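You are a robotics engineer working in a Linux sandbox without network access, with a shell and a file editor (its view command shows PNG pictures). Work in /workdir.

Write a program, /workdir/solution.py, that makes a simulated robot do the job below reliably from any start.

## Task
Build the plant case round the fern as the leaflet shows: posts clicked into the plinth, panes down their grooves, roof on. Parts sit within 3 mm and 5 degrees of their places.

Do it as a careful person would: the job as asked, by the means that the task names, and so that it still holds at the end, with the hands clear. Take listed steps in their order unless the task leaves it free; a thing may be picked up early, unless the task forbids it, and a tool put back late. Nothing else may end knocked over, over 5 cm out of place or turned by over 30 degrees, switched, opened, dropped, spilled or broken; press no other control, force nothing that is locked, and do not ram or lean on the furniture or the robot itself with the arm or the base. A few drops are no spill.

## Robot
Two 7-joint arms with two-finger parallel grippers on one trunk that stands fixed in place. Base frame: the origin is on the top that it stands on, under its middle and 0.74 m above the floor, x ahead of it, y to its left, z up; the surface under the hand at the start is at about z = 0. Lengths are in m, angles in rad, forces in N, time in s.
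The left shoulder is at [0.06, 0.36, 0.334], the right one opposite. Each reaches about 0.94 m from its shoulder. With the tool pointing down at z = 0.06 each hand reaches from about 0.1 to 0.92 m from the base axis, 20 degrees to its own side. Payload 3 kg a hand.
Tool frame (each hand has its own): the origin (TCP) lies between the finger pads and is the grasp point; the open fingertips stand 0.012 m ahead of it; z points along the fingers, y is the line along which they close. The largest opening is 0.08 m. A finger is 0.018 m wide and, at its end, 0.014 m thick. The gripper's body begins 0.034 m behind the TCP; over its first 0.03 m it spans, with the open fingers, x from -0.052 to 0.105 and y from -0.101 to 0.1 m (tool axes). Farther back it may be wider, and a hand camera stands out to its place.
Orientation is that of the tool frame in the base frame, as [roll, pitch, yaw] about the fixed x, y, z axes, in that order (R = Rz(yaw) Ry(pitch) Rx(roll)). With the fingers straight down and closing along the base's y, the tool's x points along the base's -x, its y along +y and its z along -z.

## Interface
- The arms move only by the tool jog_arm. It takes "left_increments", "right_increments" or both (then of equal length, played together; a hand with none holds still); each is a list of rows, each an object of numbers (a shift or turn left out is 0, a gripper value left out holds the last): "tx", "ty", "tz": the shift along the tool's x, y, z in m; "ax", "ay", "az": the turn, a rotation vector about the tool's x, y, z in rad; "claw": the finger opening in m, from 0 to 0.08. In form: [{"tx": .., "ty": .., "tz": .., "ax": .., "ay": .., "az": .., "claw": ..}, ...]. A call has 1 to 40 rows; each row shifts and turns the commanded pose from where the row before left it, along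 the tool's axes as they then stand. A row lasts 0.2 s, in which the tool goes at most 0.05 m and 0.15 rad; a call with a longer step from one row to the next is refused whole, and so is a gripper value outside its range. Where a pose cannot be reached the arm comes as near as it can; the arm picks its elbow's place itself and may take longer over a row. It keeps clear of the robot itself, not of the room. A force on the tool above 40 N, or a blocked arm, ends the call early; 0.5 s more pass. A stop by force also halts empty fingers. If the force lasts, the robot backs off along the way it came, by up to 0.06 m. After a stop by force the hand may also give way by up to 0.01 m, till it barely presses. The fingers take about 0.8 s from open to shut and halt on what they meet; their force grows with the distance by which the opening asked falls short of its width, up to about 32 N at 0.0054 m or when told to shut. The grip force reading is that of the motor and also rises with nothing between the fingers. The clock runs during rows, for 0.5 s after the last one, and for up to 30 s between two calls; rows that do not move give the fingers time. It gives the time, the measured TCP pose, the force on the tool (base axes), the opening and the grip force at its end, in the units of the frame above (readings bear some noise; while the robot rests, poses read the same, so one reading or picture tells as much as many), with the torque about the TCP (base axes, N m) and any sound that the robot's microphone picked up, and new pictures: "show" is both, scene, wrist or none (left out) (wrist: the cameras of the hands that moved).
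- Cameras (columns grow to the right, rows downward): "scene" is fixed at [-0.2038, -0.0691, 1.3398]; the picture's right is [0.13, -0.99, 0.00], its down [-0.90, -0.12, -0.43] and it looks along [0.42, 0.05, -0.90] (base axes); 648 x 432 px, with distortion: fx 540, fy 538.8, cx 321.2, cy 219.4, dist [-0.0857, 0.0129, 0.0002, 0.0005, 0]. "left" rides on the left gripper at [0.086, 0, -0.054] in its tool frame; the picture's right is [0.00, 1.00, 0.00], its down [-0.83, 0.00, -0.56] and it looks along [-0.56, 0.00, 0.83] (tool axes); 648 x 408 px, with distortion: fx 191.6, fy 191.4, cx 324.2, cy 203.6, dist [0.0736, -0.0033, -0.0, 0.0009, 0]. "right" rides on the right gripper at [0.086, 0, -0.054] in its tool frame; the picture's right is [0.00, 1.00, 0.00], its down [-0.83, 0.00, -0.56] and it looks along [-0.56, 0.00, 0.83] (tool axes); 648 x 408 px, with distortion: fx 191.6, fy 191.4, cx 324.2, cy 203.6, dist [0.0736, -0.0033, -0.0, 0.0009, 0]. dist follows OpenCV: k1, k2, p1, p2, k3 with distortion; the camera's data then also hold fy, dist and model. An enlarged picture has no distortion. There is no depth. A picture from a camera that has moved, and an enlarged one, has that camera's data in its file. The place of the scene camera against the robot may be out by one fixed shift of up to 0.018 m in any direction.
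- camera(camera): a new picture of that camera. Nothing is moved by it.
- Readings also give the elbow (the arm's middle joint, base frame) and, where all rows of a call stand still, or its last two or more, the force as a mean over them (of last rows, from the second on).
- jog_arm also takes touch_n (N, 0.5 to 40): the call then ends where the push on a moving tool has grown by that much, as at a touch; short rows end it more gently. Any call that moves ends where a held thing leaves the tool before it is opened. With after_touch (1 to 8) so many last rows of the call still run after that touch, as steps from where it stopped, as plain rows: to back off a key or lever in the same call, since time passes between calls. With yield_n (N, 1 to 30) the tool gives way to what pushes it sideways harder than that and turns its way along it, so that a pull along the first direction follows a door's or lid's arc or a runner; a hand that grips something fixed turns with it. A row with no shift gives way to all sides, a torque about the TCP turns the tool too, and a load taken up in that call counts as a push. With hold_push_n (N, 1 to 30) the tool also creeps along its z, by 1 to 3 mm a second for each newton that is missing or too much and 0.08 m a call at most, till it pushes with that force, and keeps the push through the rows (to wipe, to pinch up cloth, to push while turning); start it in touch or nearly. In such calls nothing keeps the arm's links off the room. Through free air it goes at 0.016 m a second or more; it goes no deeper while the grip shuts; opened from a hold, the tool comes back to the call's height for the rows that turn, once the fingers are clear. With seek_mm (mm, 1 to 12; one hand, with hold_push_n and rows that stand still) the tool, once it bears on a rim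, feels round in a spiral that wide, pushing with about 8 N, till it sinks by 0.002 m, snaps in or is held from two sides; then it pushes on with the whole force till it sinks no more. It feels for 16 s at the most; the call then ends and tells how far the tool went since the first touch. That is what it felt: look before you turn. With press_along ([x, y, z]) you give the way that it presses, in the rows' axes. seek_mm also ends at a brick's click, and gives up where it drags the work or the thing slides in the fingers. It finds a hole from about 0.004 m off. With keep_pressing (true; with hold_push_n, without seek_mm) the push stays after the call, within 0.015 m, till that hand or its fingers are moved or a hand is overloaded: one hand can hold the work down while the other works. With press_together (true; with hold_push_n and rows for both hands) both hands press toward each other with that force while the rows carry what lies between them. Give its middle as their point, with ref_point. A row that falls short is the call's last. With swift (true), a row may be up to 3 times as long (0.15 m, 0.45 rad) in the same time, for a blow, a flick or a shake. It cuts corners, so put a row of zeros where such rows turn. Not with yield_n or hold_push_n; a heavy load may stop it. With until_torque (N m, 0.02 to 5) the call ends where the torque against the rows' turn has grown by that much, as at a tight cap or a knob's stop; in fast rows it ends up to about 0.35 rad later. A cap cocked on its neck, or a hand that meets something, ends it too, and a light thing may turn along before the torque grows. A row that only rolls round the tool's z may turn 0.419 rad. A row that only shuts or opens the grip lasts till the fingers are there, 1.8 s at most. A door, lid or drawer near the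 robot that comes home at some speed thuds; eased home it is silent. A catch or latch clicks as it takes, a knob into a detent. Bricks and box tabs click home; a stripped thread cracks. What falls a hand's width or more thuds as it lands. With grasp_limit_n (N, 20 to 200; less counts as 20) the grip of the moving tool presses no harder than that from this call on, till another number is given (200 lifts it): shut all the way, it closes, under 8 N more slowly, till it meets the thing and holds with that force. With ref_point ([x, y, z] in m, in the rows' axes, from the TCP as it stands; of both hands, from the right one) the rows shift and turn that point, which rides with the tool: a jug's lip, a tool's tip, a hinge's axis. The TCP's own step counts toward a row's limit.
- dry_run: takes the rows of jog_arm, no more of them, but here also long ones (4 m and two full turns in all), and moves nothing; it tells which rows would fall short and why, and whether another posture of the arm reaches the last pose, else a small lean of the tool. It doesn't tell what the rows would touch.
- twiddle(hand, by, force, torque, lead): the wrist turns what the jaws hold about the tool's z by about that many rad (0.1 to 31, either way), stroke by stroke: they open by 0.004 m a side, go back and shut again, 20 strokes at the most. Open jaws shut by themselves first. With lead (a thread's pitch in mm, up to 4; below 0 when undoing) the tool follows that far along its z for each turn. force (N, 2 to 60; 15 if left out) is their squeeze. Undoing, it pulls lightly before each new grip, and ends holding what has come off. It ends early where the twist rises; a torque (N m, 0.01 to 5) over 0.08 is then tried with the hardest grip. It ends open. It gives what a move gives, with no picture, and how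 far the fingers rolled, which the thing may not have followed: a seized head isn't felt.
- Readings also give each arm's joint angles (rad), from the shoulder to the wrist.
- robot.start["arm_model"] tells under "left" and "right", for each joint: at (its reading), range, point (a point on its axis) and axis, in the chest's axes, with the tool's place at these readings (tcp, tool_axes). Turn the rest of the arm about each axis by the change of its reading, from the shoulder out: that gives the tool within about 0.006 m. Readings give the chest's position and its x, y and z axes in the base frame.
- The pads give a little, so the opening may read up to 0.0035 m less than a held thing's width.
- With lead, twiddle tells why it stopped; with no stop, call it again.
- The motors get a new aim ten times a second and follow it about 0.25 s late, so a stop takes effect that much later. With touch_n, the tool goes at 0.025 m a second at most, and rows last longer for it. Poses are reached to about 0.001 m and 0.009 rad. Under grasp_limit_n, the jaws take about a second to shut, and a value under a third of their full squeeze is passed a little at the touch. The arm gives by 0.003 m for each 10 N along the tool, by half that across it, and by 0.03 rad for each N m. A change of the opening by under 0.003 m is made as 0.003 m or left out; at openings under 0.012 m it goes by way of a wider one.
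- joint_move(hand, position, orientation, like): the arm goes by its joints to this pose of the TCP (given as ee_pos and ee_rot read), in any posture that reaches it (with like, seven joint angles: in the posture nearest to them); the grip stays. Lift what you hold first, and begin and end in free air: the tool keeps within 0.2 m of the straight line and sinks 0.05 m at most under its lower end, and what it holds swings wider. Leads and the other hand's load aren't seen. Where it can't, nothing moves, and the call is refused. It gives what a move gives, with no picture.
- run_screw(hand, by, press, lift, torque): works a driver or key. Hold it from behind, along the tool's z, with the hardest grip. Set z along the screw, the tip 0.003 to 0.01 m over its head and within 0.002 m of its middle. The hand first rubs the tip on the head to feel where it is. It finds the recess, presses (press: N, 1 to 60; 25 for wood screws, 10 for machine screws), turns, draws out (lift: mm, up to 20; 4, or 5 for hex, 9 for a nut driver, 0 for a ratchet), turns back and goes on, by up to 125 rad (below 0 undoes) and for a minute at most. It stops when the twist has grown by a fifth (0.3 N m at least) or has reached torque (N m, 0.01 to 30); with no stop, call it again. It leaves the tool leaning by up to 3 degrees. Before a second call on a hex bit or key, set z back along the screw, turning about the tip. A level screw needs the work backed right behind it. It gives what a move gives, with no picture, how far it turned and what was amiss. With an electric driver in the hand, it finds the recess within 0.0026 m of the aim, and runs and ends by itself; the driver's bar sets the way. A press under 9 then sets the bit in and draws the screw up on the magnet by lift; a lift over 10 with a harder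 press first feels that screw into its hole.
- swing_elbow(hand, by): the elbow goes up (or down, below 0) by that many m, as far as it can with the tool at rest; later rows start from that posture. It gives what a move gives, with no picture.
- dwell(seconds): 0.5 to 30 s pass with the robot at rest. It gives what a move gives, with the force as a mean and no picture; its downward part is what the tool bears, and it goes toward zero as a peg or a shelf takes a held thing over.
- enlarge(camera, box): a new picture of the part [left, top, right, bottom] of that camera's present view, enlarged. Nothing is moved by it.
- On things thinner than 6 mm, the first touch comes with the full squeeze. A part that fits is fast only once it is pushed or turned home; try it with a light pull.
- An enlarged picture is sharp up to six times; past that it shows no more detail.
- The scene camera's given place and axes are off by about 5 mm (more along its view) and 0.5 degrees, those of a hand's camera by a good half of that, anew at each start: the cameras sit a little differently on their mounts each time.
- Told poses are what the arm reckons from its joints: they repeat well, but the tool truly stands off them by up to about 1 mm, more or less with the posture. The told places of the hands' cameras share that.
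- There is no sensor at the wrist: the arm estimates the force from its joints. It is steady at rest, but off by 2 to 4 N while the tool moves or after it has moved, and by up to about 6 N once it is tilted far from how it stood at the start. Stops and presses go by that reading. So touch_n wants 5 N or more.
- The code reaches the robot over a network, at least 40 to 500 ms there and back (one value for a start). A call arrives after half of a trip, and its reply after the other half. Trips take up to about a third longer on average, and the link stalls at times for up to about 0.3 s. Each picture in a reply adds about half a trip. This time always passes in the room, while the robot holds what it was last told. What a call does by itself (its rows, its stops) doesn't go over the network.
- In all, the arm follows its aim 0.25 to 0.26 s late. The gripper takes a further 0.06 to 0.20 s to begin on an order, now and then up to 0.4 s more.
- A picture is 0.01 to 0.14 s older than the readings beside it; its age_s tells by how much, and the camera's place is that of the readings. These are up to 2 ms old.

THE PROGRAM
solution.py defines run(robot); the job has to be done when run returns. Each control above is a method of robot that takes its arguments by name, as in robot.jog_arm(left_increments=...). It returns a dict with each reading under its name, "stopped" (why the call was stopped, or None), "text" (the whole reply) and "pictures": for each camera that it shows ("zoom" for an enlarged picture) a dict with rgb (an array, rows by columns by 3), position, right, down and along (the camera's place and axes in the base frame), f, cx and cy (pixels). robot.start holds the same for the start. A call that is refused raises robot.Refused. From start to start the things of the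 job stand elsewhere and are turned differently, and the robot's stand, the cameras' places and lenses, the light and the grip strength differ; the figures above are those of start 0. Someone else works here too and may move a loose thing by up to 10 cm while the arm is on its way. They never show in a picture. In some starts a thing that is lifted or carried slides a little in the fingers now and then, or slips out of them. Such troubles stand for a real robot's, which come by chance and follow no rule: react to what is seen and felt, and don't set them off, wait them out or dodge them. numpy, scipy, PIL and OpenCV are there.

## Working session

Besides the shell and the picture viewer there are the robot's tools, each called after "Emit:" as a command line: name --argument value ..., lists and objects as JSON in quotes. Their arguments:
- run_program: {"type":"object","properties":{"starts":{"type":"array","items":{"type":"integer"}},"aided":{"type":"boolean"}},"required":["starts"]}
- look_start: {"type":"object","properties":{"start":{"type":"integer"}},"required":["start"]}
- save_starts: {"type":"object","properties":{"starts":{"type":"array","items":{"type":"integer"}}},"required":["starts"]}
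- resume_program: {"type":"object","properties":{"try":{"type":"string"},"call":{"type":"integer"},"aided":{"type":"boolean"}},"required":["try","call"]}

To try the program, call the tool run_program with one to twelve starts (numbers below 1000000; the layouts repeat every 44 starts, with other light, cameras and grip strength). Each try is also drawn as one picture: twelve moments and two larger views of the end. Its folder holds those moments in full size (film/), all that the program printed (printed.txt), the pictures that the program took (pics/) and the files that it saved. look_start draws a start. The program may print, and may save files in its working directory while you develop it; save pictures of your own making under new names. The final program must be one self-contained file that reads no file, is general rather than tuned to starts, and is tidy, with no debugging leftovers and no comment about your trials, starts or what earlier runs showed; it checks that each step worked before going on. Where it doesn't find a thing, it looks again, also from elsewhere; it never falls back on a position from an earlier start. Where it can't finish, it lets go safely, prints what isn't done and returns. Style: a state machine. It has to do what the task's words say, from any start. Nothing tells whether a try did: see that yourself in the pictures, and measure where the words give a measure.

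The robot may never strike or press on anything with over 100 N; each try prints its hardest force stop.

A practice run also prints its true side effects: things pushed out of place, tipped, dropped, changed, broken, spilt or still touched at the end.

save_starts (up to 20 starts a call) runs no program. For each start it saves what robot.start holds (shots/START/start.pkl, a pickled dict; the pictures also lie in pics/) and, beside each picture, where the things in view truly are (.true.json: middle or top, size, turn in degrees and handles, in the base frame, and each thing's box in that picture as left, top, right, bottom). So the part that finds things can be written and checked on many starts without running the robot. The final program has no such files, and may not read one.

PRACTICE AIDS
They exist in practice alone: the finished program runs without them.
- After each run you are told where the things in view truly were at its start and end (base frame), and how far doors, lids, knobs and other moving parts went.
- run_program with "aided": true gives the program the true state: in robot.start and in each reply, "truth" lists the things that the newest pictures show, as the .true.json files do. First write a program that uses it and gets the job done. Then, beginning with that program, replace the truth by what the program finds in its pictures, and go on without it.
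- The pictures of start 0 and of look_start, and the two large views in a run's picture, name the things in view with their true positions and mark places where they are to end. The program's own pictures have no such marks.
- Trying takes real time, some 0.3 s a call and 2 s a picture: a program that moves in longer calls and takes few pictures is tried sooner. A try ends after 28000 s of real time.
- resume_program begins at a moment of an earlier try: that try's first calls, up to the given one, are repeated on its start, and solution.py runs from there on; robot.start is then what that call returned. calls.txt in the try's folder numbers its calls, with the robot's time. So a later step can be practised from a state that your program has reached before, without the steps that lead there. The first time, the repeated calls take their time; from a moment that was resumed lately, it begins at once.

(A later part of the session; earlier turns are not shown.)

```bash
cd /workdir && cat dev/m4_job.py
```

```text
# ---------------------------------------------------------------- the job

STATIONS = [((0.34, 0.33, 0.34), 22), ((0.46, 0.25, 0.36), 38), ((0.33, 0.06, 0.34), 15)]     # left hand: place, tilt
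NEAR_STATION = ((0.25, 0.2, 0.34), 45)      # sees the bench beside the robot's foot
UNKNOWN = [block(frame([0.36, 0, 0]), (0.2, 0.55), 0.24)]
HOVER = 0.004           # a part is lined up this far over its seat's mouth
TIGHT = -0.004          # the least room for a short move; the balls round the hand are a little generous
FEELS = [(0, 0), (0, 0), (1, 0), (-1, 0), (0, 1), (0, -1), (2, 0), (-2, 0),
         (1, 1), (-1, -1), (1, -1), (-1, 1), (3, 0), (-3, 0)]       # mm, ahead and across
MEETING = np.array([0.36, 0.0, 0.42])       # where a pane is passed from hand to hand
TAKER_OPENING, HANDS_APART = 0.04, 0.012
MOST_TROUBLES = 12      # with one part


def leaflet_blocks(x, y, half):
    """Steps that cover the leaflet, which leans back from its foot at x."""
    return [block(frame([x + 0.1 + LEAFLET_SLOPE * low, y, 0]), (0.11, half), low + 0.03) for low in np.arange(0, 0.26, 0.03)]


def corner_blocks(x, y):
    """The two walls and the tall plant, by the middle of the row of panes in that corner."""
    return [block(frame([x + 0.81, 0, 0]), (0.5, 2), 2), block(frame([0, y - 0.8, 0]), (2, 0.5), 2),
            block(frame([x + 0.247, y + 0.86, 0]), (0, 0), 0.6, radius=0.125)]


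def tools_block(y):
    """The low things on the left, which begin at y."""
    return block(frame([0.28, y + 0.3, 0]), (0.55, 0.3), 0.1)


class Job:
    """The state machine: each state is a method that returns the next one."""

    def __init__(self, robot):
        self.robot, self.reply = robot, robot.start
        self.arms = [Arm(self, hand) for hand in ("left", "right")]
        self.columns = [arm.chain.column for arm in self.arms]
        self.eyes = {arm: View(robot.start["pictures"][arm.hand], arm) for arm in self.arms}
        self.leaflet = leaflet_blocks(0.49, 0, 0.3)     # the nearest that it may be, till it is seen
        self.row = np.array([0.355, -0.225])            # the same for the middle of the row of panes
        self.plinth = None
        self.loose, self.built, self.racks, self.boards, self.calibrated = [], [], [], [], []
        self.arm = self.part = self.grip = None
        self.seating = True
        self.troubles = self.misses = 0
        self.tried = Counter()      # for each arm and grip, what counts against it for the present part
        self.width = 0.0            # the opening with which the held part was gripped
        self.fast = False           # it has been felt to sit in its seat, or sticks there
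        self.slipped = False        # it has slipped from its grip
        self.proved = None          # after how many misses the other hand last saw it sit right in the fingers
        self.surveyed = False       # the plinth has been looked for since the part was taken
        self.case_views = []        # of the plinth, taken for a part that hides it
        self.random = np.random.default_rng(0)

    def run(self):
        state = self.begin
        while state:
            try:
                state = state()
            except (Trouble, self.robot.Refused, ValueError, IndexError) as trouble:        # the last two: a failed fit
                print(trouble)
                self.troubles += 1
                if state == self.give_up:
                    return
                state = self.recover if self.troubles < MOST_TROUBLES else self.give_up

    # ------------------------------------------------------------ helpers

    def call(self, name, **arguments):
        reply = getattr(self.robot, name)(**arguments)
        self.reply = {**self.reply, **reply}
        if "snap" in (reply.get("heard") or "") and self.holds() and self.part.kind is POST:
            self.fast = True
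        if "left the tool" in (reply.get("stopped") or ""):
            self.slipped = True
        return reply

    def again(self, why, state):
        """Goes back to a state that needs no new look round, unless that has been done too often."""
        if self.troubles + 1 >= MOST_TROUBLES:
            raise Trouble(why)
        print(why)
        self.troubles += 1
        return state

    @property
    def room(self):
        """What stands round the work. The hand may go among the tools only to fetch what has fallen there."""
        tools = max([self.row[1] + 0.84] + [part.origin[1, 3] + 0.2 for part in self.loose + [self.part] if part and part.fallen])
        return self.leaflet + corner_blocks(*self.row) + [tools_block(tools), BEHIND] + CAMERA_MAST

    def other(self, arm):
        return self.arms[arm is self.arms[0]]

    def open_seats(self, kind):
        return [seat for seat in kind.seats if not any(part.seat is seat for part in self.built)]

    def seat_poses(self, kind):
        return [self.plinth.pose @ seat for seat in self.open_seats(kind)]

    @property
    def due(self):
        """The kind of part that goes in next."""
        return next((kind for kind in KINDS if self.open_seats(kind)), None)

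    def room_built(self, margin=0.0):
        return [one for part in self.built for one in room_taken(part.kind, self.plinth.pose @ part.seat, margin)]

    def obstacles(self, without=None):
        if self.plinth is None:
            return self.room + UNKNOWN
        blocks = self.room + self.racks + [block(self.plinth.pose, PLINTH_HALF, PLINTH_TOP)] + self.room_built()
        return blocks + [one for part in self.loose if part is not without for one in room_taken(part.kind, part.pose)]

    def go(self, arm, posture, blocks):
        """One arm works at a time; the other waits high up."""
        idle = self.other(arm)
        if np.abs(idle.posture - PARKED).max() > 0.15:
            idle.travel(PARKED, blocks)
        arm.travel(posture, blocks)

    def look(self, arm, points=None):
        """A new picture from the hand's camera, enlarged to show the points."""
        if points is not None:
            eye = self.eyes[arm]
            pixels = eye.pixels(carry(inverse(arm.pose @ inverse(eye.tool) @ eye.camera), points))
            low, high = np.clip(pixels.min(0), 0, eye.size), np.clip(pixels.max(0), 0, eye.size)
            share = max(1 / 6, ((high - low + 16) / eye.size).max())
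            if share < 0.85:
                corner = np.clip((low + high - share * eye.size) / 2, 0, (1 - share) * eye.size)
                box = np.r_[corner, corner + share * eye.size].astype(int).tolist()
                return View(self.call("enlarge", camera=arm.hand, box=box)["pictures"]["zoom"], arm)
        return View(self.call("camera", camera=arm.hand)["pictures"][arm.hand], arm)

    def look_aslant(self, shifts, points):
        """A view from the first of these places near by that has room, if any has. The hand comes back."""
        arm, start = self.arm, self.arm.aim
        rooms = np.minimum([arm.room_along([shifted(start, shift)], self.obstacles()) for shift in shifts], 0.02)
        if rooms.max() < 0:
            return []
        arm.move(shifted(start, shifts[rooms.argmax()]), touch_n=12)
        view = self.look(arm, points)
        arm.move(start)
        return [view]

    def look_sideways(self, points):
        return self.look_aslant([self.arm.aim[:3, :3] @ [0, side * 0.05, -0.02] for side in (-1, 1)], points)

    def case(self, spread, pose=None):
        """The plinth with what is built on it, as one body that stands level."""
        shape = plinth_shape()
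        for part in self.built:
            shape.add(part.shape, part.seat, edges=part.kind is POST)
        pose = self.plinth.pose if pose is None else pose
        return Body(shape, upright(pose[:3, 3], yaw_of(pose)), doubt(spread, 0.0005, 0.15, spread * 500))

    def case_corners(self):
        top = POST_HEIGHT if len(self.built) > 1 else PLINTH_TOP
        return carry(self.plinth.pose, [(*np.multiply(PLINTH_HALF, corner), z) for corner in CORNERS for z in (0, top)])

    def on_case(self, part):
        return np.linalg.norm(part.middle[:2] - self.plinth.pose[:2, 3]) < 0.125

    def floor_under(self, poses, without):
        """For a post at these poses: the height of the one level surface that is under it (or nan), and the room round it."""
        balls = POST.balls
        points = np.array([carry(pose, balls) for pose in poses])
        edge = block_distance(points, self.boards) if len(self.boards) == len(BOARD_BEYOND) else 0 * points[..., 0]
        floor = np.where(edge.min(1) > 0.018, 0, np.where(edge.max(1) < -0.008, BOARD, np.nan))
        return floor, block_distance(points, self.obstacles(without) + self.columns).min(1)

    def free_places(self):
        """Some poses in which the held post would lie on a level place of its own, with room for a grip."""
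        poses = [upright((x, y, 0), yaw * DEG) @ frame([-POST_HEIGHT / 2, 0, 0.009], LYING)
                 for x, y, yaw in product(np.arange(0.14, 0.5, 0.025), np.arange(-0.5, 0.51, 0.025), range(0, 360, 45))]
        floor, room = self.floor_under(poses, self.part)
        order = self.random.permutation(len(poses))
        free = [shifted(poses[k], UP * floor[k]) for k in order if floor[k] >= 0 and room[k] > 0.035]
        blocks = self.obstacles(self.part) + self.columns + [ROUND_MAST]
        return list(islice((pose for pose in free if POST.hand_fits(pose @ FLAT_GRIP.pose, blocks)), 24))

    def bed_down(self, part):
        """Puts right what is known of a lying post without a picture."""
        if part.kind is POST and part.lies:
            (floor,), (room,) = self.floor_under([part.pose], part)
            part.flat = abs(part.middle[2] - 0.009 - floor) < 0.008 and room > 0.008 and abs(part.pose[2, 2]) < 0.14
            part.square_up()

    def holds(self):
        if self.part is None or not self.part.held or self.slipped:
            return False
        return max(0.4 * self.width, self.width - 0.003) < self.arm.opening < self.width + 0.007

    # ------------------------------------------------------------ looking round

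    def begin(self):
        for arm in self.arms:
            arm.move(frame([0.43, arm.pose[1, 3], 0.38], arm.aim[:3, :3]), 0.04)
        return self.survey

    def survey(self):
        """Looks over the bench from several places, and finds the plinth and the parts that are still to go in."""
        views, blocks = [], self.room + UNKNOWN
        for arm in self.arms:
            if arm is self.arm and self.holds():
                continue
            for (x, y, z), tilt in STATIONS + [NEAR_STATION] * bool(self.troubles):
                elsewhere = self.random.uniform(-1, 1, 3) * [0.04, 0.06, 0.01] * bool(self.troubles)
                place = [x, y if arm.hand == "left" else -y, z] + elsewhere
                ways = [[hand_down(place, yaw * DEG, tilt * DEG)] for yaw in (0, -20, 20)]
                with suppress(NoWay):
                    self.go(arm, arm.choose(ways, blocks, np.array([0, 1, 1]))[1], blocks)
                    views.append(self.look(arm))
        if len(views) < 2:
            raise Trouble("the arms cannot look round")
        survey = Survey(views)
        if self.plinth is None:
            self.find_leaflet(survey)
        self.find_case(survey)
        if self.holds():
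            self.surveyed = True
            return self.carry_over
        if len(self.calibrated) < len(self.arms):
            self.find_parts(survey)
            for arm in self.arms[::-1]:
                if arm not in self.calibrated:
                    self.calibrate(arm)
            survey = Survey(views)
        self.find_parts(survey)
        if any(map(self.missing, KINDS)) and not self.troubles:
            raise Trouble("some part is not to be seen")
        return self.approach

    def find_leaflet(self, survey):
        nearby = [block(frame(), (0.44, 1), 1)] + [block(frame([0, y, 0]), (1, 0.4), 1) for y in (-0.6, 0.6)]
        score, pose = survey.find(LEAFLET_MARKS, [frame()], taken=nearby)[0]
        if score > 0.6:
            poses = [shifted(pose, EY * y) for y in np.arange(-0.1, 0.1, CELL)]
            pose = max(poses, key=lambda pose: survey.score(LEAFLET_ENDS, pose))
            self.leaflet = leaflet_blocks(pose[0, 3], pose[1, 3], LEAFLET_HALF + 0.02)

    def find_case(self, survey):
        """Finds the plinth by its own marks and those of what stands on it."""
        standing = [part for part in self.built if part.kind in (FERN, POST)]
        marks = np.vstack([PLINTH_MARKS] + [np.c_[carry(part.seat, part.kind.marks[:, :3]), part.kind.marks[:, 3:] * [1, 0.3]]
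                                            for part in standing])
        if self.plinth is None:
            poses = [survey.find(marks, turned(frame(), 180, 3))[0][1]]
        else:
            rests = [upright((0, 0, 0), yaw_of(self.plinth.pose) + twist * DEG) for twist in range(-60, 61, 3)]
            poses = [self.plinth.pose, survey.find(marks, rests)[0][1]]
        cases = [self.case(0.003, pose) for pose in poses]
        for case in cases:
            Fit(survey.nearest_views(case.pose[:3, 3]), [case]).run()
            TRACE('case', case, survey.score(marks, case.pose))
        case = max(cases, key=lambda case: case.support)
        if case.support < 0.15:
            raise Trouble("the plinth is not to be seen")
        self.plinth = Body(plinth_shape(), upright(case.pose[:3, 3] * [1, 1, 0], yaw_of(case.pose)))

    def missing(self, kind):
        return len(self.open_seats(kind)) - sum(part.kind is kind for part in self.loose)

    def find_parts(self, survey):
        """Colours tell where a part may be, and its edges whether it is there. Fallen parts are sought last."""
        self.built = [part for part in self.built
                      if part.kind is not FERN or survey.score(FERN.marks, self.plinth.pose @ part.seat) > 0.15]
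        self.loose, taken = [], self.room_built(0.004) + self.leaflet[:1]
        fumbled = self.due if self.due in PANES else None      # it may be in any pose
        beyond = corner_blocks(*self.row) + [BEHIND]
        for fallen, kinds in product((False, True), ([ROOF], [POST], PANES, [FERN])):
            ranked = []
            for kind in filter(self.missing, kinds):
                count = self.missing(kind) + 2 * len(kinds) + 7 * fallen
                found = survey.find(kind.marks, kind.falls if fallen else kind.rests, count, taken)
                if fallen and kind is fumbled:
                    marks = frame_marks(kind.size[0])
                    found += survey.find(marks, FLAT_PANE, 4, taken) + Greenery(survey, 0, 0.26, taken + beyond).find(marks, 4)
                for score, pose in found:
                    part = Part(kind, pose)
                    views = survey.nearest_views(part.middle)
                    borne = carry(pose, kind.corners)[:, 2].min() < 0.05 or self.on_case(part)
                    if score > 0.4 - 0.1 * fallen and views and borne:
                        part.locate(views, part.guesses(), scales=(1, 0.4) if kind is fumbled else (0.8,))
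< truncated lines 287-557 >
...l(self.inspect, *meetings[best][:2])

    def inspect(self, grip, spot):
        """The other hand sees how the pane sits in the fingers, and comes up to it if it needs a new grip."""
        giver, taker, part, kind = self.arm, self.other(self.arm), self.part, self.part.kind
        if not self.holds():
            raise Trouble("the %s is no longer in the hand" % kind.name)
        part.spot_in_hand(self.look(taker), giver)
        TRACE('spotted', part.pose @ inverse(part.taken))
        views = []
        for _ in range(2):
            views.append(self.look(taker, carry(giver.pose @ part.pose, kind.corners * 1.1)))
            part.locate_across(views, giver)
            TRACE('across', part, part.pose @ inverse(part.taken))
            if part.support < 0.25:
                part.pose = part.taken
                return self.again("the %s is hard to make out in the hand" % kind.name, self.present)
            distance, angle = gap(inverse(part.pose), inverse(part.taken))
            if self.seating and distance < 0.004 and angle < 3 * DEG and self.proved is None:
                part.pose, self.proved = part.taken, self.misses
                return self.carry_over
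            tool = giver.pose @ part.pose @ spot
            giver.load = NO_LOAD
            room = taker.room_along([kind.standoff(tool), tool], self.obstacles())
            giver.carries(carry(part.pose, kind.balls))
            if room < 0 or not taker.move(kind.standoff(tool), touch_n=8):
                return self.again("the %s has to be held out in another way" % kind.name, self.present)
        return partial(self.take_over, grip, tool)

    def take_over(self, grip, tool):
        """The other hand closes on the pane; only then does the first one let go."""
        giver, taker, kind = self.arm, self.other(self.arm), self.part.kind
        if not (any(taker.move(tool, 0.01, touch_n=6) for _ in range(2)) and grip.holds_at(taker.grip(0.0))):
            taker.grip(TAKER_OPENING)
            taker.move(kind.standoff(taker.aim), 0.02)
            return self.again("the other hand did not get hold of the %s" % kind.name, self.present)
        self.arm, self.grip, self.seating = taker, grip, grip in kind.grips
        self.note_grip(tool)
        giver.load = NO_LOAD
        giver.grip(kind.opening)
        giver.move(kind.standoff(giver.aim), 0.02, touch_n=10)
        giver.travel(PARKED, self.obstacles())
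        return self.carry_over

    # ------------------------------------------------------------ seating a part

    def carry_over(self):
        """Carries the part to above a seat, and sees how it now sits in the hand. The far seats come first."""
        arm, part, kind = self.arm, self.part, self.part.kind
        if not self.seating:
            return self.present if kind in PANES else self.lay_aside
        poses = self.seat_poses(kind)
        nearness = [-3 * np.linalg.norm(pose[:2, 3] - arm.chain.points[0, :2]) for pose in poses]
        way = best_way(arm, kind, inverse(part.pose), poses, self.obstacles(), kind.rise, nearness, tries=64, room=-0.001)
        if np.isinf(way.cost):
            raise Trouble("the %s cannot be brought to a seat" % kind.name)
        part.seat = self.open_seats(kind)[way.index]
        try:
            self.go(arm, way.posture, self.obstacles())
        except NoWay as trouble:
            self.get_clear()
            return self.again(str(trouble), self.carry_over)
        behind = [UP * rise - 0.09 * arm.ahead for rise in (0, 0.06, 0.12)]
        self.case_views = self.look_aslant(behind, self.case_corners()) if kind is FERN else []     # it hides the plinth
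        self.measure_both(0.003, closely=False)
        return self.line_up

    def measure_both(self, spread, closely=True):
        """Measures the case and the held part in the same pictures."""
        arm, part, kind = self.arm, self.part, self.part.kind
        if not self.holds():
            raise Trouble("the %s is no longer in the hand" % kind.name)
        views = [self.look(arm, np.vstack([self.case_corners(), carry(arm.pose @ part.pose, kind.corners)]))]
        part.locate_in_hand(views[0])
        if closely and kind not in (FERN, ROOF):
            ends = [(side * kind.size[0], 0, 0) for side in (-1, 1)]
            ends = np.array([carry(pose, ends) for pose in (self.over_seat(kind.depth), arm.pose @ part.pose)])
            near = ends[:, np.argmax(ends[0] @ arm.pose[:3, 0])]
            views.append(self.look(arm, np.vstack([near + 0.015 * way for way in np.vstack([np.eye(3), -np.eye(3)])])))
        case = self.plinth
        for scale in (1, 0.4):
            case = self.case(spread * scale, case.pose)
            part.doubt = part.play * scale * (0.6 if kind.slips else 0.6 + 0.4 * min(self.misses, 5))
            FIT(Fit(self.case_views + views, [case, part]).run())
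        if kind is POST and part.support < 0.3 and self.misses % 12 < 8:        # then the grip is the better guide
            part.pose = part.taken
        arm.carries(carry(part.pose, kind.balls))
        TRACE('both', case, part)
        if case.support > (0.28 if closely else 0.2):
            self.plinth.pose = case.pose
        elif case.seen > 5 and not self.surveyed:
            raise Trouble("the case is not where it was seen")

    def over_seat(self, height):
        """The pose of the held part at this height over its seat."""
        seat = shifted(self.plinth.pose @ self.part.seat, UP * height)
        return nearest_turn(self.part.kind, seat, self.arm.pose @ self.part.pose)

    def height(self):
        """How far the held part is from sitting home."""
        return (self.arm.pose @ self.part.pose - self.over_seat(0))[2, 3]

    def vantage(self):
        """The pose near the seat's mouth in which the held part is measured against it."""
        back, above = self.part.kind.vantage
        return shifted(self.over_seat(self.part.kind.depth + above), -back * self.arm.ahead)

    def line_up(self):
        """Brings the part near its seat's mouth, by sight."""
        arm, part = self.arm, self.part
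        for least in (0.3, 0.36, 0.36, 0.36):       # the first view is from afar, and shows less of a pane's edges
            if part.kind in PANES and (self.misses > 3 + (self.proved or 0) or self.proved is None and part.support < least):
                return self.again("the %s may have shifted in the fingers" % part.kind.name, self.present)
            if arm.room_along([self.vantage() @ inverse(part.pose)], self.obstacles(), NO_LOAD) < TIGHT:
                raise Trouble("there is no room to line the %s up" % part.kind.name)
            if not arm.steer(part.pose, self.vantage()):
                return self.after_touch()
            self.measure_both(0.001)
            distance, angle = gap(arm.pose @ part.pose, self.vantage())
            if distance < 0.003 and angle < 1.2 * DEG and (part.kind not in PANES or part.support > 0.36):
                break
        return self.enter

    def after_touch(self):
        """A post that touches early may have slid down in the fingers and be in its socket all the same."""
        may_be_in = self.part.kind is POST and self.height() < POST.depth + MOST_SLIDE
        return self.click if may_be_in else self.back_out

    def enter(self):
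        """Feels whether the part goes into its seat's mouth; after a miss it is tried a little to one side."""
        arm, part, kind = self.arm, self.part, self.part.kind
        aside = 0.001 * np.array(FEELS[self.misses % len(FEELS)]) @ [arm.ahead, np.cross(UP, arm.ahead)]
        target = shifted(self.over_seat(kind.depth + HOVER), aside)
        if not arm.steer(part.pose, target):
            return self.after_touch()
        arm.settle(part.pose, target)
        TRACE('hover', part, (arm.pose @ part.pose - target)[:3, 3] * 1000)
        arm.lift(max(kind.depth - 0.01, -0.004) - self.height(), 0.002, touch_n=6)
        TRACE('entered', kind.depth - self.height())
        if not self.holds():
            return self.release
        if kind is POST:
            on_rim = self.height() > kind.depth - 0.0035 and self.misses % 3 != 2
            return self.back_out if on_rim else self.click
        if kind in PANES:
            part.locate_in_hand(self.look(arm, carry(arm.pose @ part.pose, kind.corners)))
            TRACE('in mouth', part)
            if gap(arm.pose @ part.pose, self.over_seat(0))[1] > 2.5 * DEG:
                return self.back_out
        return self.lower if self.height() < kind.depth - 0.0035 else self.back_out

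    def lower(self):
        """Lets the part down till it bears on its seat. Rubbing on the way may pass for a touch, so it pushes on."""
        arm, kind = self.arm, self.part.kind
        for _ in range(4):
            if self.height() > 0.008 and self.holds():
                arm.lift(0.005 - self.height(), 0.005, touch_n=12)
        for _ in range(2):
            if self.height() > 0.002 and self.holds():
                arm.lift(-min(self.height(), 0.01) - 0.004, 0.002, touch_n=7)
        TRACE('lowered', self.height())
        self.fast = self.holds() and self.height() < (0.03 if kind in PANES else kind.depth / 2)
        return self.release if self.fast or not self.holds() else self.back_out

    def click(self):
        """Presses the post till it snaps in. If it does not, the height at which it stands tells how far it has slid."""
        arm, part = self.arm, self.part
        for force in (18, 26, 32):
            if self.fast or not self.holds():
                return self.release
            if arm.lift(-0.016, 0.002, touch_n=force):
                return self.back_out
        TRACE('pressed', self.height())
        if self.height() > POST.depth + 0.003:
            part.pose = part.taken = part.taken @ frame(UP * (POST.depth - self.height()))
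        return self.back_out

    def draw_up(self, height):
        """Lifts the held part with a light pull, and tells whether it came. The first stop may be a false one."""
        goal = shifted(self.arm.aim, UP * height)
        return any(self.arm.move(goal, height / 8, touch_n=force) for force in (6, 8))

    def back_out(self):
        """Draws the part up for a new try. One that is fast is let go and looked at; so is the fern, which hides its foot."""
        kind = self.part.kind
        self.misses += 1
        if self.fast or (kind is FERN and self.misses > 2):
            return self.release
        rise = max(0.004, kind.depth + kind.vantage[1] - 0.005 - self.height())
        self.fast = not (self.draw_up(0.008) and self.draw_up(rise))
        if self.fast:
            return self.release
        if self.misses % 6 == 0:
            raise Trouble("the %s does not go in" % kind.name)
        return self.line_up

    def let_go(self):
        arm, part = self.arm, self.part
        part.pose, part.held, arm.load = arm.pose @ part.pose, False, NO_LOAD
        arm.grip(part.kind.opening)
        arm.move(part.kind.standoff(arm.aim), 0.02)

    def release(self):
        self.let_go()
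        return self.check

    def check(self):
        """Looks whether the part sits in its seat."""
        arm, part, kind = self.arm, self.part, self.part.kind
        part.pose = nearest_turn(kind, self.plinth.pose @ part.seat, part.pose)
        both = np.vstack([self.case_corners(), carry(part.pose, kind.corners)])
        views = self.look_sideways(both) if kind is FERN else []
        views += [self.look(arm, both), self.look(arm, carry(part.pose, kind.corners))]
        if kind is FERN and not self.fast:
            part.locate(views, part.guesses())
        for scale in (1, 0.4):
            case = self.case(0.002 * scale)
            part.doubt = scale * doubt(0.001, 0.002, 1 if kind in (FERN, ROOF) else 0.4, 0 if kind is FERN else 0.7)
            FIT(Fit(views, [case, part]).run())
            self.plinth.pose = case.pose
        seat = nearest_turn(kind, case.pose @ part.seat, part.pose)
        distance, angle = gap(part.pose, seat)
        TRACE('check', case, part, inverse(seat) @ part.pose)
        self.part = None
        if part.support < 0.3:
            raise Trouble("the %s is not to be seen in its seat" % kind.name)
        if self.fast if kind is POST else distance < 0.003 and angle < (4 if kind is FERN else 2.5) * DEG:
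            self.built.append(part)
            self.tried.clear()
            self.troubles = 0
            return self.approach
        self.loose.append(part)
        return self.again("the %s does not sit well" % kind.name, self.approach)

    # ------------------------------------------------------------ trouble and the end

    def rise_or_sink(self, heights, step, touch):
        """Moves the hand up or down by the first of the heights for which it has room."""
        arm, blocks = self.arm, self.obstacles(self.part)
        room = min(0.0, arm.room_along([arm.pose], blocks, NO_LOAD)) + TIGHT
        for height in heights:
            if arm.room_along([shifted(arm.pose, UP * height)], blocks, NO_LOAD) > room:
                return arm.lift(height, step, touch_n=touch)

    def get_clear(self):
        """Eases down what has slipped and still hangs in the fingers, opens them, and draws the hand up."""
        arm, part = self.arm, self.part
        if part and not self.holds():
            if part.held and arm.opening > 0.6 * self.width:
                self.rise_or_sink((-0.16, -0.12, -0.08, -0.06, -0.04, -0.02), 0.005, 5)
            part.held, arm.load = False, NO_LOAD
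            arm.grip(max(arm.opening, part.kind.opening))
        left = (0.42 if self.holds() else 0.34) - arm.pose[2, 3]
        self.rise_or_sink([height for height in (left, 0.1, 0.05) if 0 < height <= left], 0.02, 12)

    def recover(self):
        if self.holds() and self.fast:
            return self.release
        if self.arm:
            self.get_clear()
            if self.arm.pose[2, 3] < 0.3:
                self.arm.travel(PARKED, self.obstacles())
        return self.survey

    def give_up(self):
        """Puts a held part back where it was taken from, and draws the hands away."""
        print("not done:", ", ".join(kind.name for kind in KINDS for _ in self.open_seats(kind)))
        if self.arm:
            with suppress(Trouble, self.robot.Refused):
                if self.holds() and self.fast:
                    self.let_go()
                self.get_clear()
                if self.holds():
                    self.put_down(self.way_down(self.part.origin))
            with suppress(Trouble, self.robot.Refused):
                if self.holds():
                    self.arm.lift(-self.arm.pose[2, 3], 0.01, touch_n=8)
                    self.let_go()
                self.arm.travel(PARKED, self.obstacles())

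    def finish(self):
        self.arm.travel(PARKED, self.obstacles())
        print("the case is built")


def run(robot):
    Job(robot).run()
```

```bash
cd /workdir && sed -n 285,560p dev/m4_job.py
```

```text
                    if score > 0.4 - 0.1 * fallen and views and borne:
                        part.locate(views, part.guesses(), scales=(1, 0.4) if kind is fumbled else (0.8,))
                        TRACE('found', score, part)
                        ranked.append((score * part.support, part))
            for merit, part in sorted(ranked, key=lambda pair: -pair[0]):
                overlap = (block_distance(carry(part.pose, part.kind.balls), taken) < 0.004).mean()
                least = part.kind.least_merit * (0.7 if fallen and self.arm else 1.7 if part.kind is fumbled else 1)
                if self.missing(part.kind) and merit > least and (part.kind is ROOF or overlap < 0.1 + 0.2 * part.askew):
                    self.loose.append(part)
                    taken = taken + room_taken(part.kind, part.pose, 0.004)
        if not self.built:
            self.racks = [block(part.pose, *RACKS[part.kind]) for part in self.loose if part.kind in RACKS]
            rows = {kinds: [part for part in self.loose if part.kind in kinds] for kinds in BOARD_BEYOND}
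            self.boards = [board_under(row, BOARD_BEYOND[kinds]) for kinds, row in rows.items() if len(row) > 2]
            if len(rows[PANES]) > 2:
                self.row = np.median([part.middle[:2] for part in rows[PANES]], 0)
        for part in self.loose:
            self.bed_down(part)

    def calibrate(self, arm):
        """Rolls the hand over the plinth: the three views tell how the camera truly sits on it."""
        above = self.plinth.pose[:3, 3] + UP * 0.15
        ways = [[hand_down(above, (middle + roll) * DEG) for roll in (110, 0, -110)] for middle in range(-60, 61, 30)]
        self.go(arm, arm.choose(ways, self.obstacles())[1], self.obstacles())
        views = [self.look(arm, self.case_corners())]
        for _ in range(2):
            arm.move(arm.aim @ upright((0, 0, 0), -110 * DEG))
            views.append(self.look(arm, self.case_corners()))
        for spread in (0.005, 0.002):
            case = self.case(spread)
            arm.mount = arm.mount @ Fit(views, [case], mount_doubt=MOUNT_UNKNOWN * spread / 0.005).run().mount_change
            self.plinth.pose = case.pose
        TRACE('calibrated', arm.hand, case, arm.mount)
        if case.support < 0.3:
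            arm.mount = np.eye(4)
            raise Trouble("the plinth is not where it was seen")
        self.calibrated.append(arm)

    # ------------------------------------------------------------ taking a part

    def asides(self, kind):
        """Where a part may be laid for a new grip: the fern on the plinth, a post on the bench. A pane needs no place."""
        if kind is FERN:
            return [self.plinth.pose @ upright((0.062 * a, -0.048 * b, PLINTH_TOP + 0.0275), b * 90 * DEG) @ frame(rotation=LYING)
                    for a, b in CORNERS]
        return self.free_places() if kind is POST else None

    def plan(self, kind, parts, grips, targets, rise):
        """The cheapest arm, part, grip and way with which one of the parts is taken, and gets to one of the targets."""
        for how in (dict(tries=16, lift=0.14 if targets is None else LIFT), dict(tries=64, room=-0.001)):
            least, best = np.inf, None
            for grip, arm in product(grips, self.arms):
                cost = grip.cost + self.tried[arm, grip]
                if cost < least and any(part.has_room_for(grip, self.obstacles(part) + self.columns) for part in parts):
                    if targets is not None:
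                        cost += best_way(arm, kind, grip.pose, targets, self.obstacles(parts[0]), rise, near=HOME, **how).cost
                    for part in parts:
                        if cost < least:
                            way = best_way(arm, kind, grip.open_pose, [part.pose], self.obstacles(part), **how)
                            if cost + way.cost < least:
                                least, best = cost + way.cost, (arm, part, grip, way)
            if best:
                TRACE('plan', kind.name, best[0].hand, least, best[2].pose)
                return best
        return None

    def plan_seating(self, kind, parts):
        return self.plan(kind, parts, kind.grips, self.seat_poses(kind), kind.rise)

    def plan_taking(self, kind, parts):
        """A plan to seat one of the parts or, failing that, to take one with a spare grip."""
        plan = self.plan_seating(kind, [part for part in parts if part.flat or not (kind is POST and part.lies)])
        self.seating = plan is not None
        return plan or parts and kind.spare_grips and self.plan(kind, parts, kind.spare_grips, self.asides(kind), LIFT)

    def approach(self):
        """Brings the hand up to the next part; one that lies, or is astray on the plinth, comes first if it can."""
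        kind = self.due
        if kind is None:
            return self.finish
        parts = [part for part in self.loose if part.kind is kind]
        if not parts:
            raise Trouble("no %s is to be seen" % kind.name)
        astray = [part for part in parts if part.askew or self.on_case(part)]
        plan = self.plan_taking(kind, astray) or self.plan_taking(kind, [part for part in parts if part not in astray])
        if not plan or plan[2].pinch and self.tried[plan[0], plan[2]]:      # a pinch that has failed is not repeated
            self.tried.clear()
            self.part = next((part for part in parts if part.askew), None)
            if self.part:
                return self.push
            raise Trouble("no arm can take the %s" % kind.name)
        self.arm, self.part, self.grip, way = plan
        self.part.pose = way.pose
        self.tried[self.arm, self.grip] += 1.5
        self.arm.grip(kind.opening)
        try:
            self.go(self.arm, way.posture, self.obstacles())
        except NoWay as trouble:
            self.tried[self.arm, self.grip] = np.inf
            return self.again(str(trouble), self.approach)
        return self.sight

    def pushes(self, part, blocks, spread):
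        """Ways, backwards, in which the fingertips move a lying part, and nothing else, to where a grip has room."""
        kind, balls = part.kind, carry(part.pose, part.kind.balls)
        least = [min(block_distance(balls, [one]).min(), 0.012) - 0.008 for one in blocks]
        twists = (0, -45, 45, -90, 90) if spread else [0]
        for heading, length, twist in product(range(0, 360, 20), (0.03, 0.06, 0.1, 0.14), twists):
            way = turn(UP * heading * DEG) @ EX
            changes = [upright(part.middle + share * length * way, share * twist * DEG) @ frame(-part.middle)
                       for share in np.linspace(0, 1, 9)]
            swept, moved = np.array([carry(change, balls) for change in changes]), Part(kind, changes[-1] @ part.pose)
            if (any(block_distance(swept, [one]).min() < room for one, room in zip(blocks, least))
                    or not any(moved.has_room_for(grip, blocks) for grip in kind.spare_grips[:6])):
                continue
            for start in part.from_above(spread) if spread else part.from_behind(way):
                end = shifted(changes[-1] @ start, 0.009 * way)
                if kind.hand_fits(start, blocks, spread) and kind.hand_fits(end, blocks, spread):
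                    yield [shifted(end, UP * 0.07), end, start, shifted(start, UP * 0.07)]

    def push(self):
        """Moves a lying part out of a place in which it cannot be gripped. A pane is pressed on its glass and drawn along."""
        part, boards = self.part, [board[:6] + [0, BOARD] for board in self.boards]
        spread = 0.056 * (part.kind in PANES)       # fingertips that stand apart can turn it too
        ways = list(self.pushes(part, self.obstacles(part) + self.columns + boards, spread))
        ways = [ways[k] for k in self.random.permutation(len(ways))[:160]]
        choices = [(arm, *arm.postures(ways, self.obstacles(part), spread, room=-0.001)) for arm in self.arms if ways]
        if not any(np.isfinite(costs).any() for _, costs, _ in choices):
            raise Trouble("no arm can take the %s" % part.kind.name)
        turning = np.array([gap(way[1], way[2])[1] for way in ways])
        arm, costs, postures = min(choices, key=lambda choice: (choice[1] + turning).min())
        best = np.argmin(costs + turning)
        _, end, start, _ = ways[best]
        self.arm = arm
        arm.grip(spread)
        self.go(arm, postures[best], self.obstacles())
        TRACE('push', part, start, end)
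        if spread:
            arm.touch(start, 0.02)
            arm.move(end @ inverse(start) @ arm.aim, 0.005, hold_push_n=6, touch_n=12)
            arm.aim = arm.pose
            arm.lift(0.02)
        elif arm.move(start, 0.01, touch_n=6):
            arm.move(end, 0.005, touch_n=8)
            arm.move(shifted(arm.aim, 0.01 * (UP - unit((end - start)[:3, 3]))))
        self.part = None
        raise Trouble("the %s lay badly for a grip" % part.kind.name)

    def sight(self):
        """Measures the part from close by, till the hand stands right before it."""
        arm, part, kind = self.arm, self.part, self.part.kind
        others = [other for other in self.loose if other is not part]
        aslant = self.look_sideways(part.surroundings) if kind in PANES or part.lies or part.may_lean else []
        for attempt in range(4):
            views = aslant + [self.look(arm, part.surroundings)]
            part.locate(views, [part.pose] if attempt else part.guesses(), others)
            self.bed_down(part)
            TRACE('sight', part)
            if part.support < (0.24 if kind is POST and part.lies else 0.3):
                raise Trouble("the %s is not where it was seen" % kind.name)
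            tool = part.pose @ self.grip.open_pose
            before = kind.standoff(tool)
            distance, angle = gap(arm.pose, before)
            if angle > 45 * DEG or arm.room_along([before, tool], self.obstacles(part)) < TIGHT:
                return self.again("the %s has to be taken in another way" % kind.name, self.approach)
            if not arm.move(before, touch_n=10):
                raise Trouble("the hand met something before the %s" % kind.name)
            if distance < 0.006 and angle < 6 * DEG:
                break
        return self.take

    def take(self):
        """Closes the fingers on the part and lifts it, unless it stands in a seat already."""
        arm, part, kind = self.arm, self.part, self.part.kind
        tool = part.pose @ self.grip.open_pose
        if self.grip.pinch:
            arm.touch(tool @ frame(-EZ * 0.004), 0.016)
            tool = arm.aim
        elif not any(arm.move(tool, 0.01, touch_n=8) for _ in range(2)):
            if self.seating or gap(arm.pose, tool)[0] > 0.01:       # a spare grip may be shallow
                raise Trouble("the hand met something at the %s" % kind.name)
            arm.lift(0.001)
        if not self.grip.holds_at(arm.grip(0.0, self.grip.squeeze)):
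            raise Trouble("the fingers did not close on the %s" % kind.name)
        if part in self.loose:
            self.loose.remove(part)
            part.origin = part.pose
        self.note_grip(tool)
        for part.seat in self.open_seats(kind):
            if kind is POST and gap(self.over_seat(0), part.origin)[0] < 0.005:
                return self.click
        if not arm.lift(LIFT, 0.0125) or not self.holds():
            raise Trouble("the %s did not come up" % kind.name)
        return self.carry_over

    def note_grip(self, tool):
        """The fingers have closed on the part, and the grip asked for the hand to be at this pose."""
        arm, part = self.arm, self.part
        self.width, self.misses, self.proved = arm.opening, 0, None
        self.fast = self.slipped = self.surveyed = False
        part.pose = part.taken = shifted(inverse(self.grip.pose), (inverse(arm.aim) @ tool)[:3, 3])
        part.held, part.play = True, np.multiply(self.grip.play or part.kind.play, [0.001] * 3 + [DEG] * 3)
        arm.carries(carry(part.pose, part.kind.balls))

    def way_down(self, pose):
        return best_way(self.arm, self.part.kind, inverse(self.part.pose), [pose], self.obstacles(), LIFT, tries=48)

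    def put_down(self, way):
        """Sets the held part down by touch, and lets go of it."""
        arm, part = self.arm, self.part
        if np.isinf(way.cost):
            raise Trouble("there is no place to put the %s down" % part.kind.name)
        self.go(arm, way.posture, self.obstacles())
        arm.lift(0.02 - LIFT, 0.005, touch_n=10)
        arm.lift((way.pose - arm.pose @ part.pose)[2, 3] - 0.012, 0.004, touch_n=5)
        self.let_go()
        self.loose.append(part)
        self.bed_down(part)

    def lay_aside(self):
        """Lays the part down in such a way that it can be taken anew with a better grip."""
        kind = self.part.kind
        self.tried.clear()
        ways = {Part(kind, pose): self.way_down(pose) for pose in self.asides(kind)}
        places = sorted((place for place in ways if np.isfinite(ways[place].cost)), key=lambda place: ways[place].cost)
        plan = places and self.plan_seating(kind, places)
        if not plan:
            return self.again("there is no place to lay the %s aside" % kind.name, self.lay_aside)
        self.put_down(ways[plan[1]])
        return self.again("the %s is laid aside for a new grip" % kind.name, self.approach)

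    # ------------------------------------------------------------ passing a pane to the other hand

    def meetings(self, grips):
        """Some ways for the hands to meet: the grip, its pose on the pane, the giver's pose, and the taker's way out."""
        giver, taker, part = self.arm, self.other(self.arm), self.part
        mine, theirs = hand_balls(part.kind.opening), hand_balls(TAKER_OPENING)
        for grip, yaw in product(grips, (0, np.pi)):
            spot = upright((0, 0, 0), yaw) @ grip.pose
            tool = part.pose @ spot
            if (cdist(mine[:, :3], carry(tool, theirs[:, :3])) - mine[:, 3:] - theirs[:, 3]).min() < HANDS_APART:
                continue
            middle, arm = carry(inverse(tool), [part.middle, -EZ * 0.1])
            outlook = frame([middle[0], np.copysign(0.11, -arm[1]), -0.07])
            turns = Rotation.random(2000, self.random).as_matrix()
            ease = turns[:, :, 2] @ giver.inward + turns @ tool[:3, 2] @ taker.inward
            for rotation in turns[np.argsort(-ease)[:100 // (len(grips) + 1)]]:
                pose = frame(MEETING + self.random.uniform(-0.04, 0.04, 3) - rotation @ part.middle, rotation)
                yield grip, spot, pose, [pose @ tool, part.kind.standoff(pose @ tool), pose @ tool @ outlook]

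    def present(self):
        """Holds the pane out to the other hand: for the grip that seats it or, if that has no room, for one at its foot."""
        giver, taker, part, kind = self.arm, self.other(self.arm), self.part, self.part.kind
        self.get_clear()
        blocks = self.obstacles()
        seats = best_way(taker, kind, kind.grips[0].pose, self.seat_poses(kind), blocks, kind.rise, near=HOME)
        at_foot = [grip for grip in kind.spare_grips if grip.pose[2, 3] < 0.03]
        for grips in (kind.grips if np.isfinite(seats.cost) else [], at_foot):
            meetings = list(self.meetings(grips))
            if meetings:
                giving = giver.postures([[kind.standoff(pose), pose] for _, _, pose, _ in meetings], blocks, tries=12)
                taking = taker.postures([way for *_, way in meetings], blocks, TAKER_OPENING, tries=12)
                costs = giving[0] + taking[0] + [grip.cost for grip, *_ in meetings]
                if np.isfinite(costs.min()):
                    break
        else:
            raise Trouble("the hands cannot meet")
        best = costs.argmin()
        TRACE('meeting', costs[best], meetings[best][1])
        self.go(giver, giving[1][best], blocks)
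        taker.grip(TAKER_OPENING)
        taker.travel(taking[1][best], blocks)
        return partial(self.inspect, *meetings[best][:2])

    def inspect(self, grip, spot):
        """The other hand sees how the pane sits in the fingers, and comes up to it if it needs a new grip."""
```

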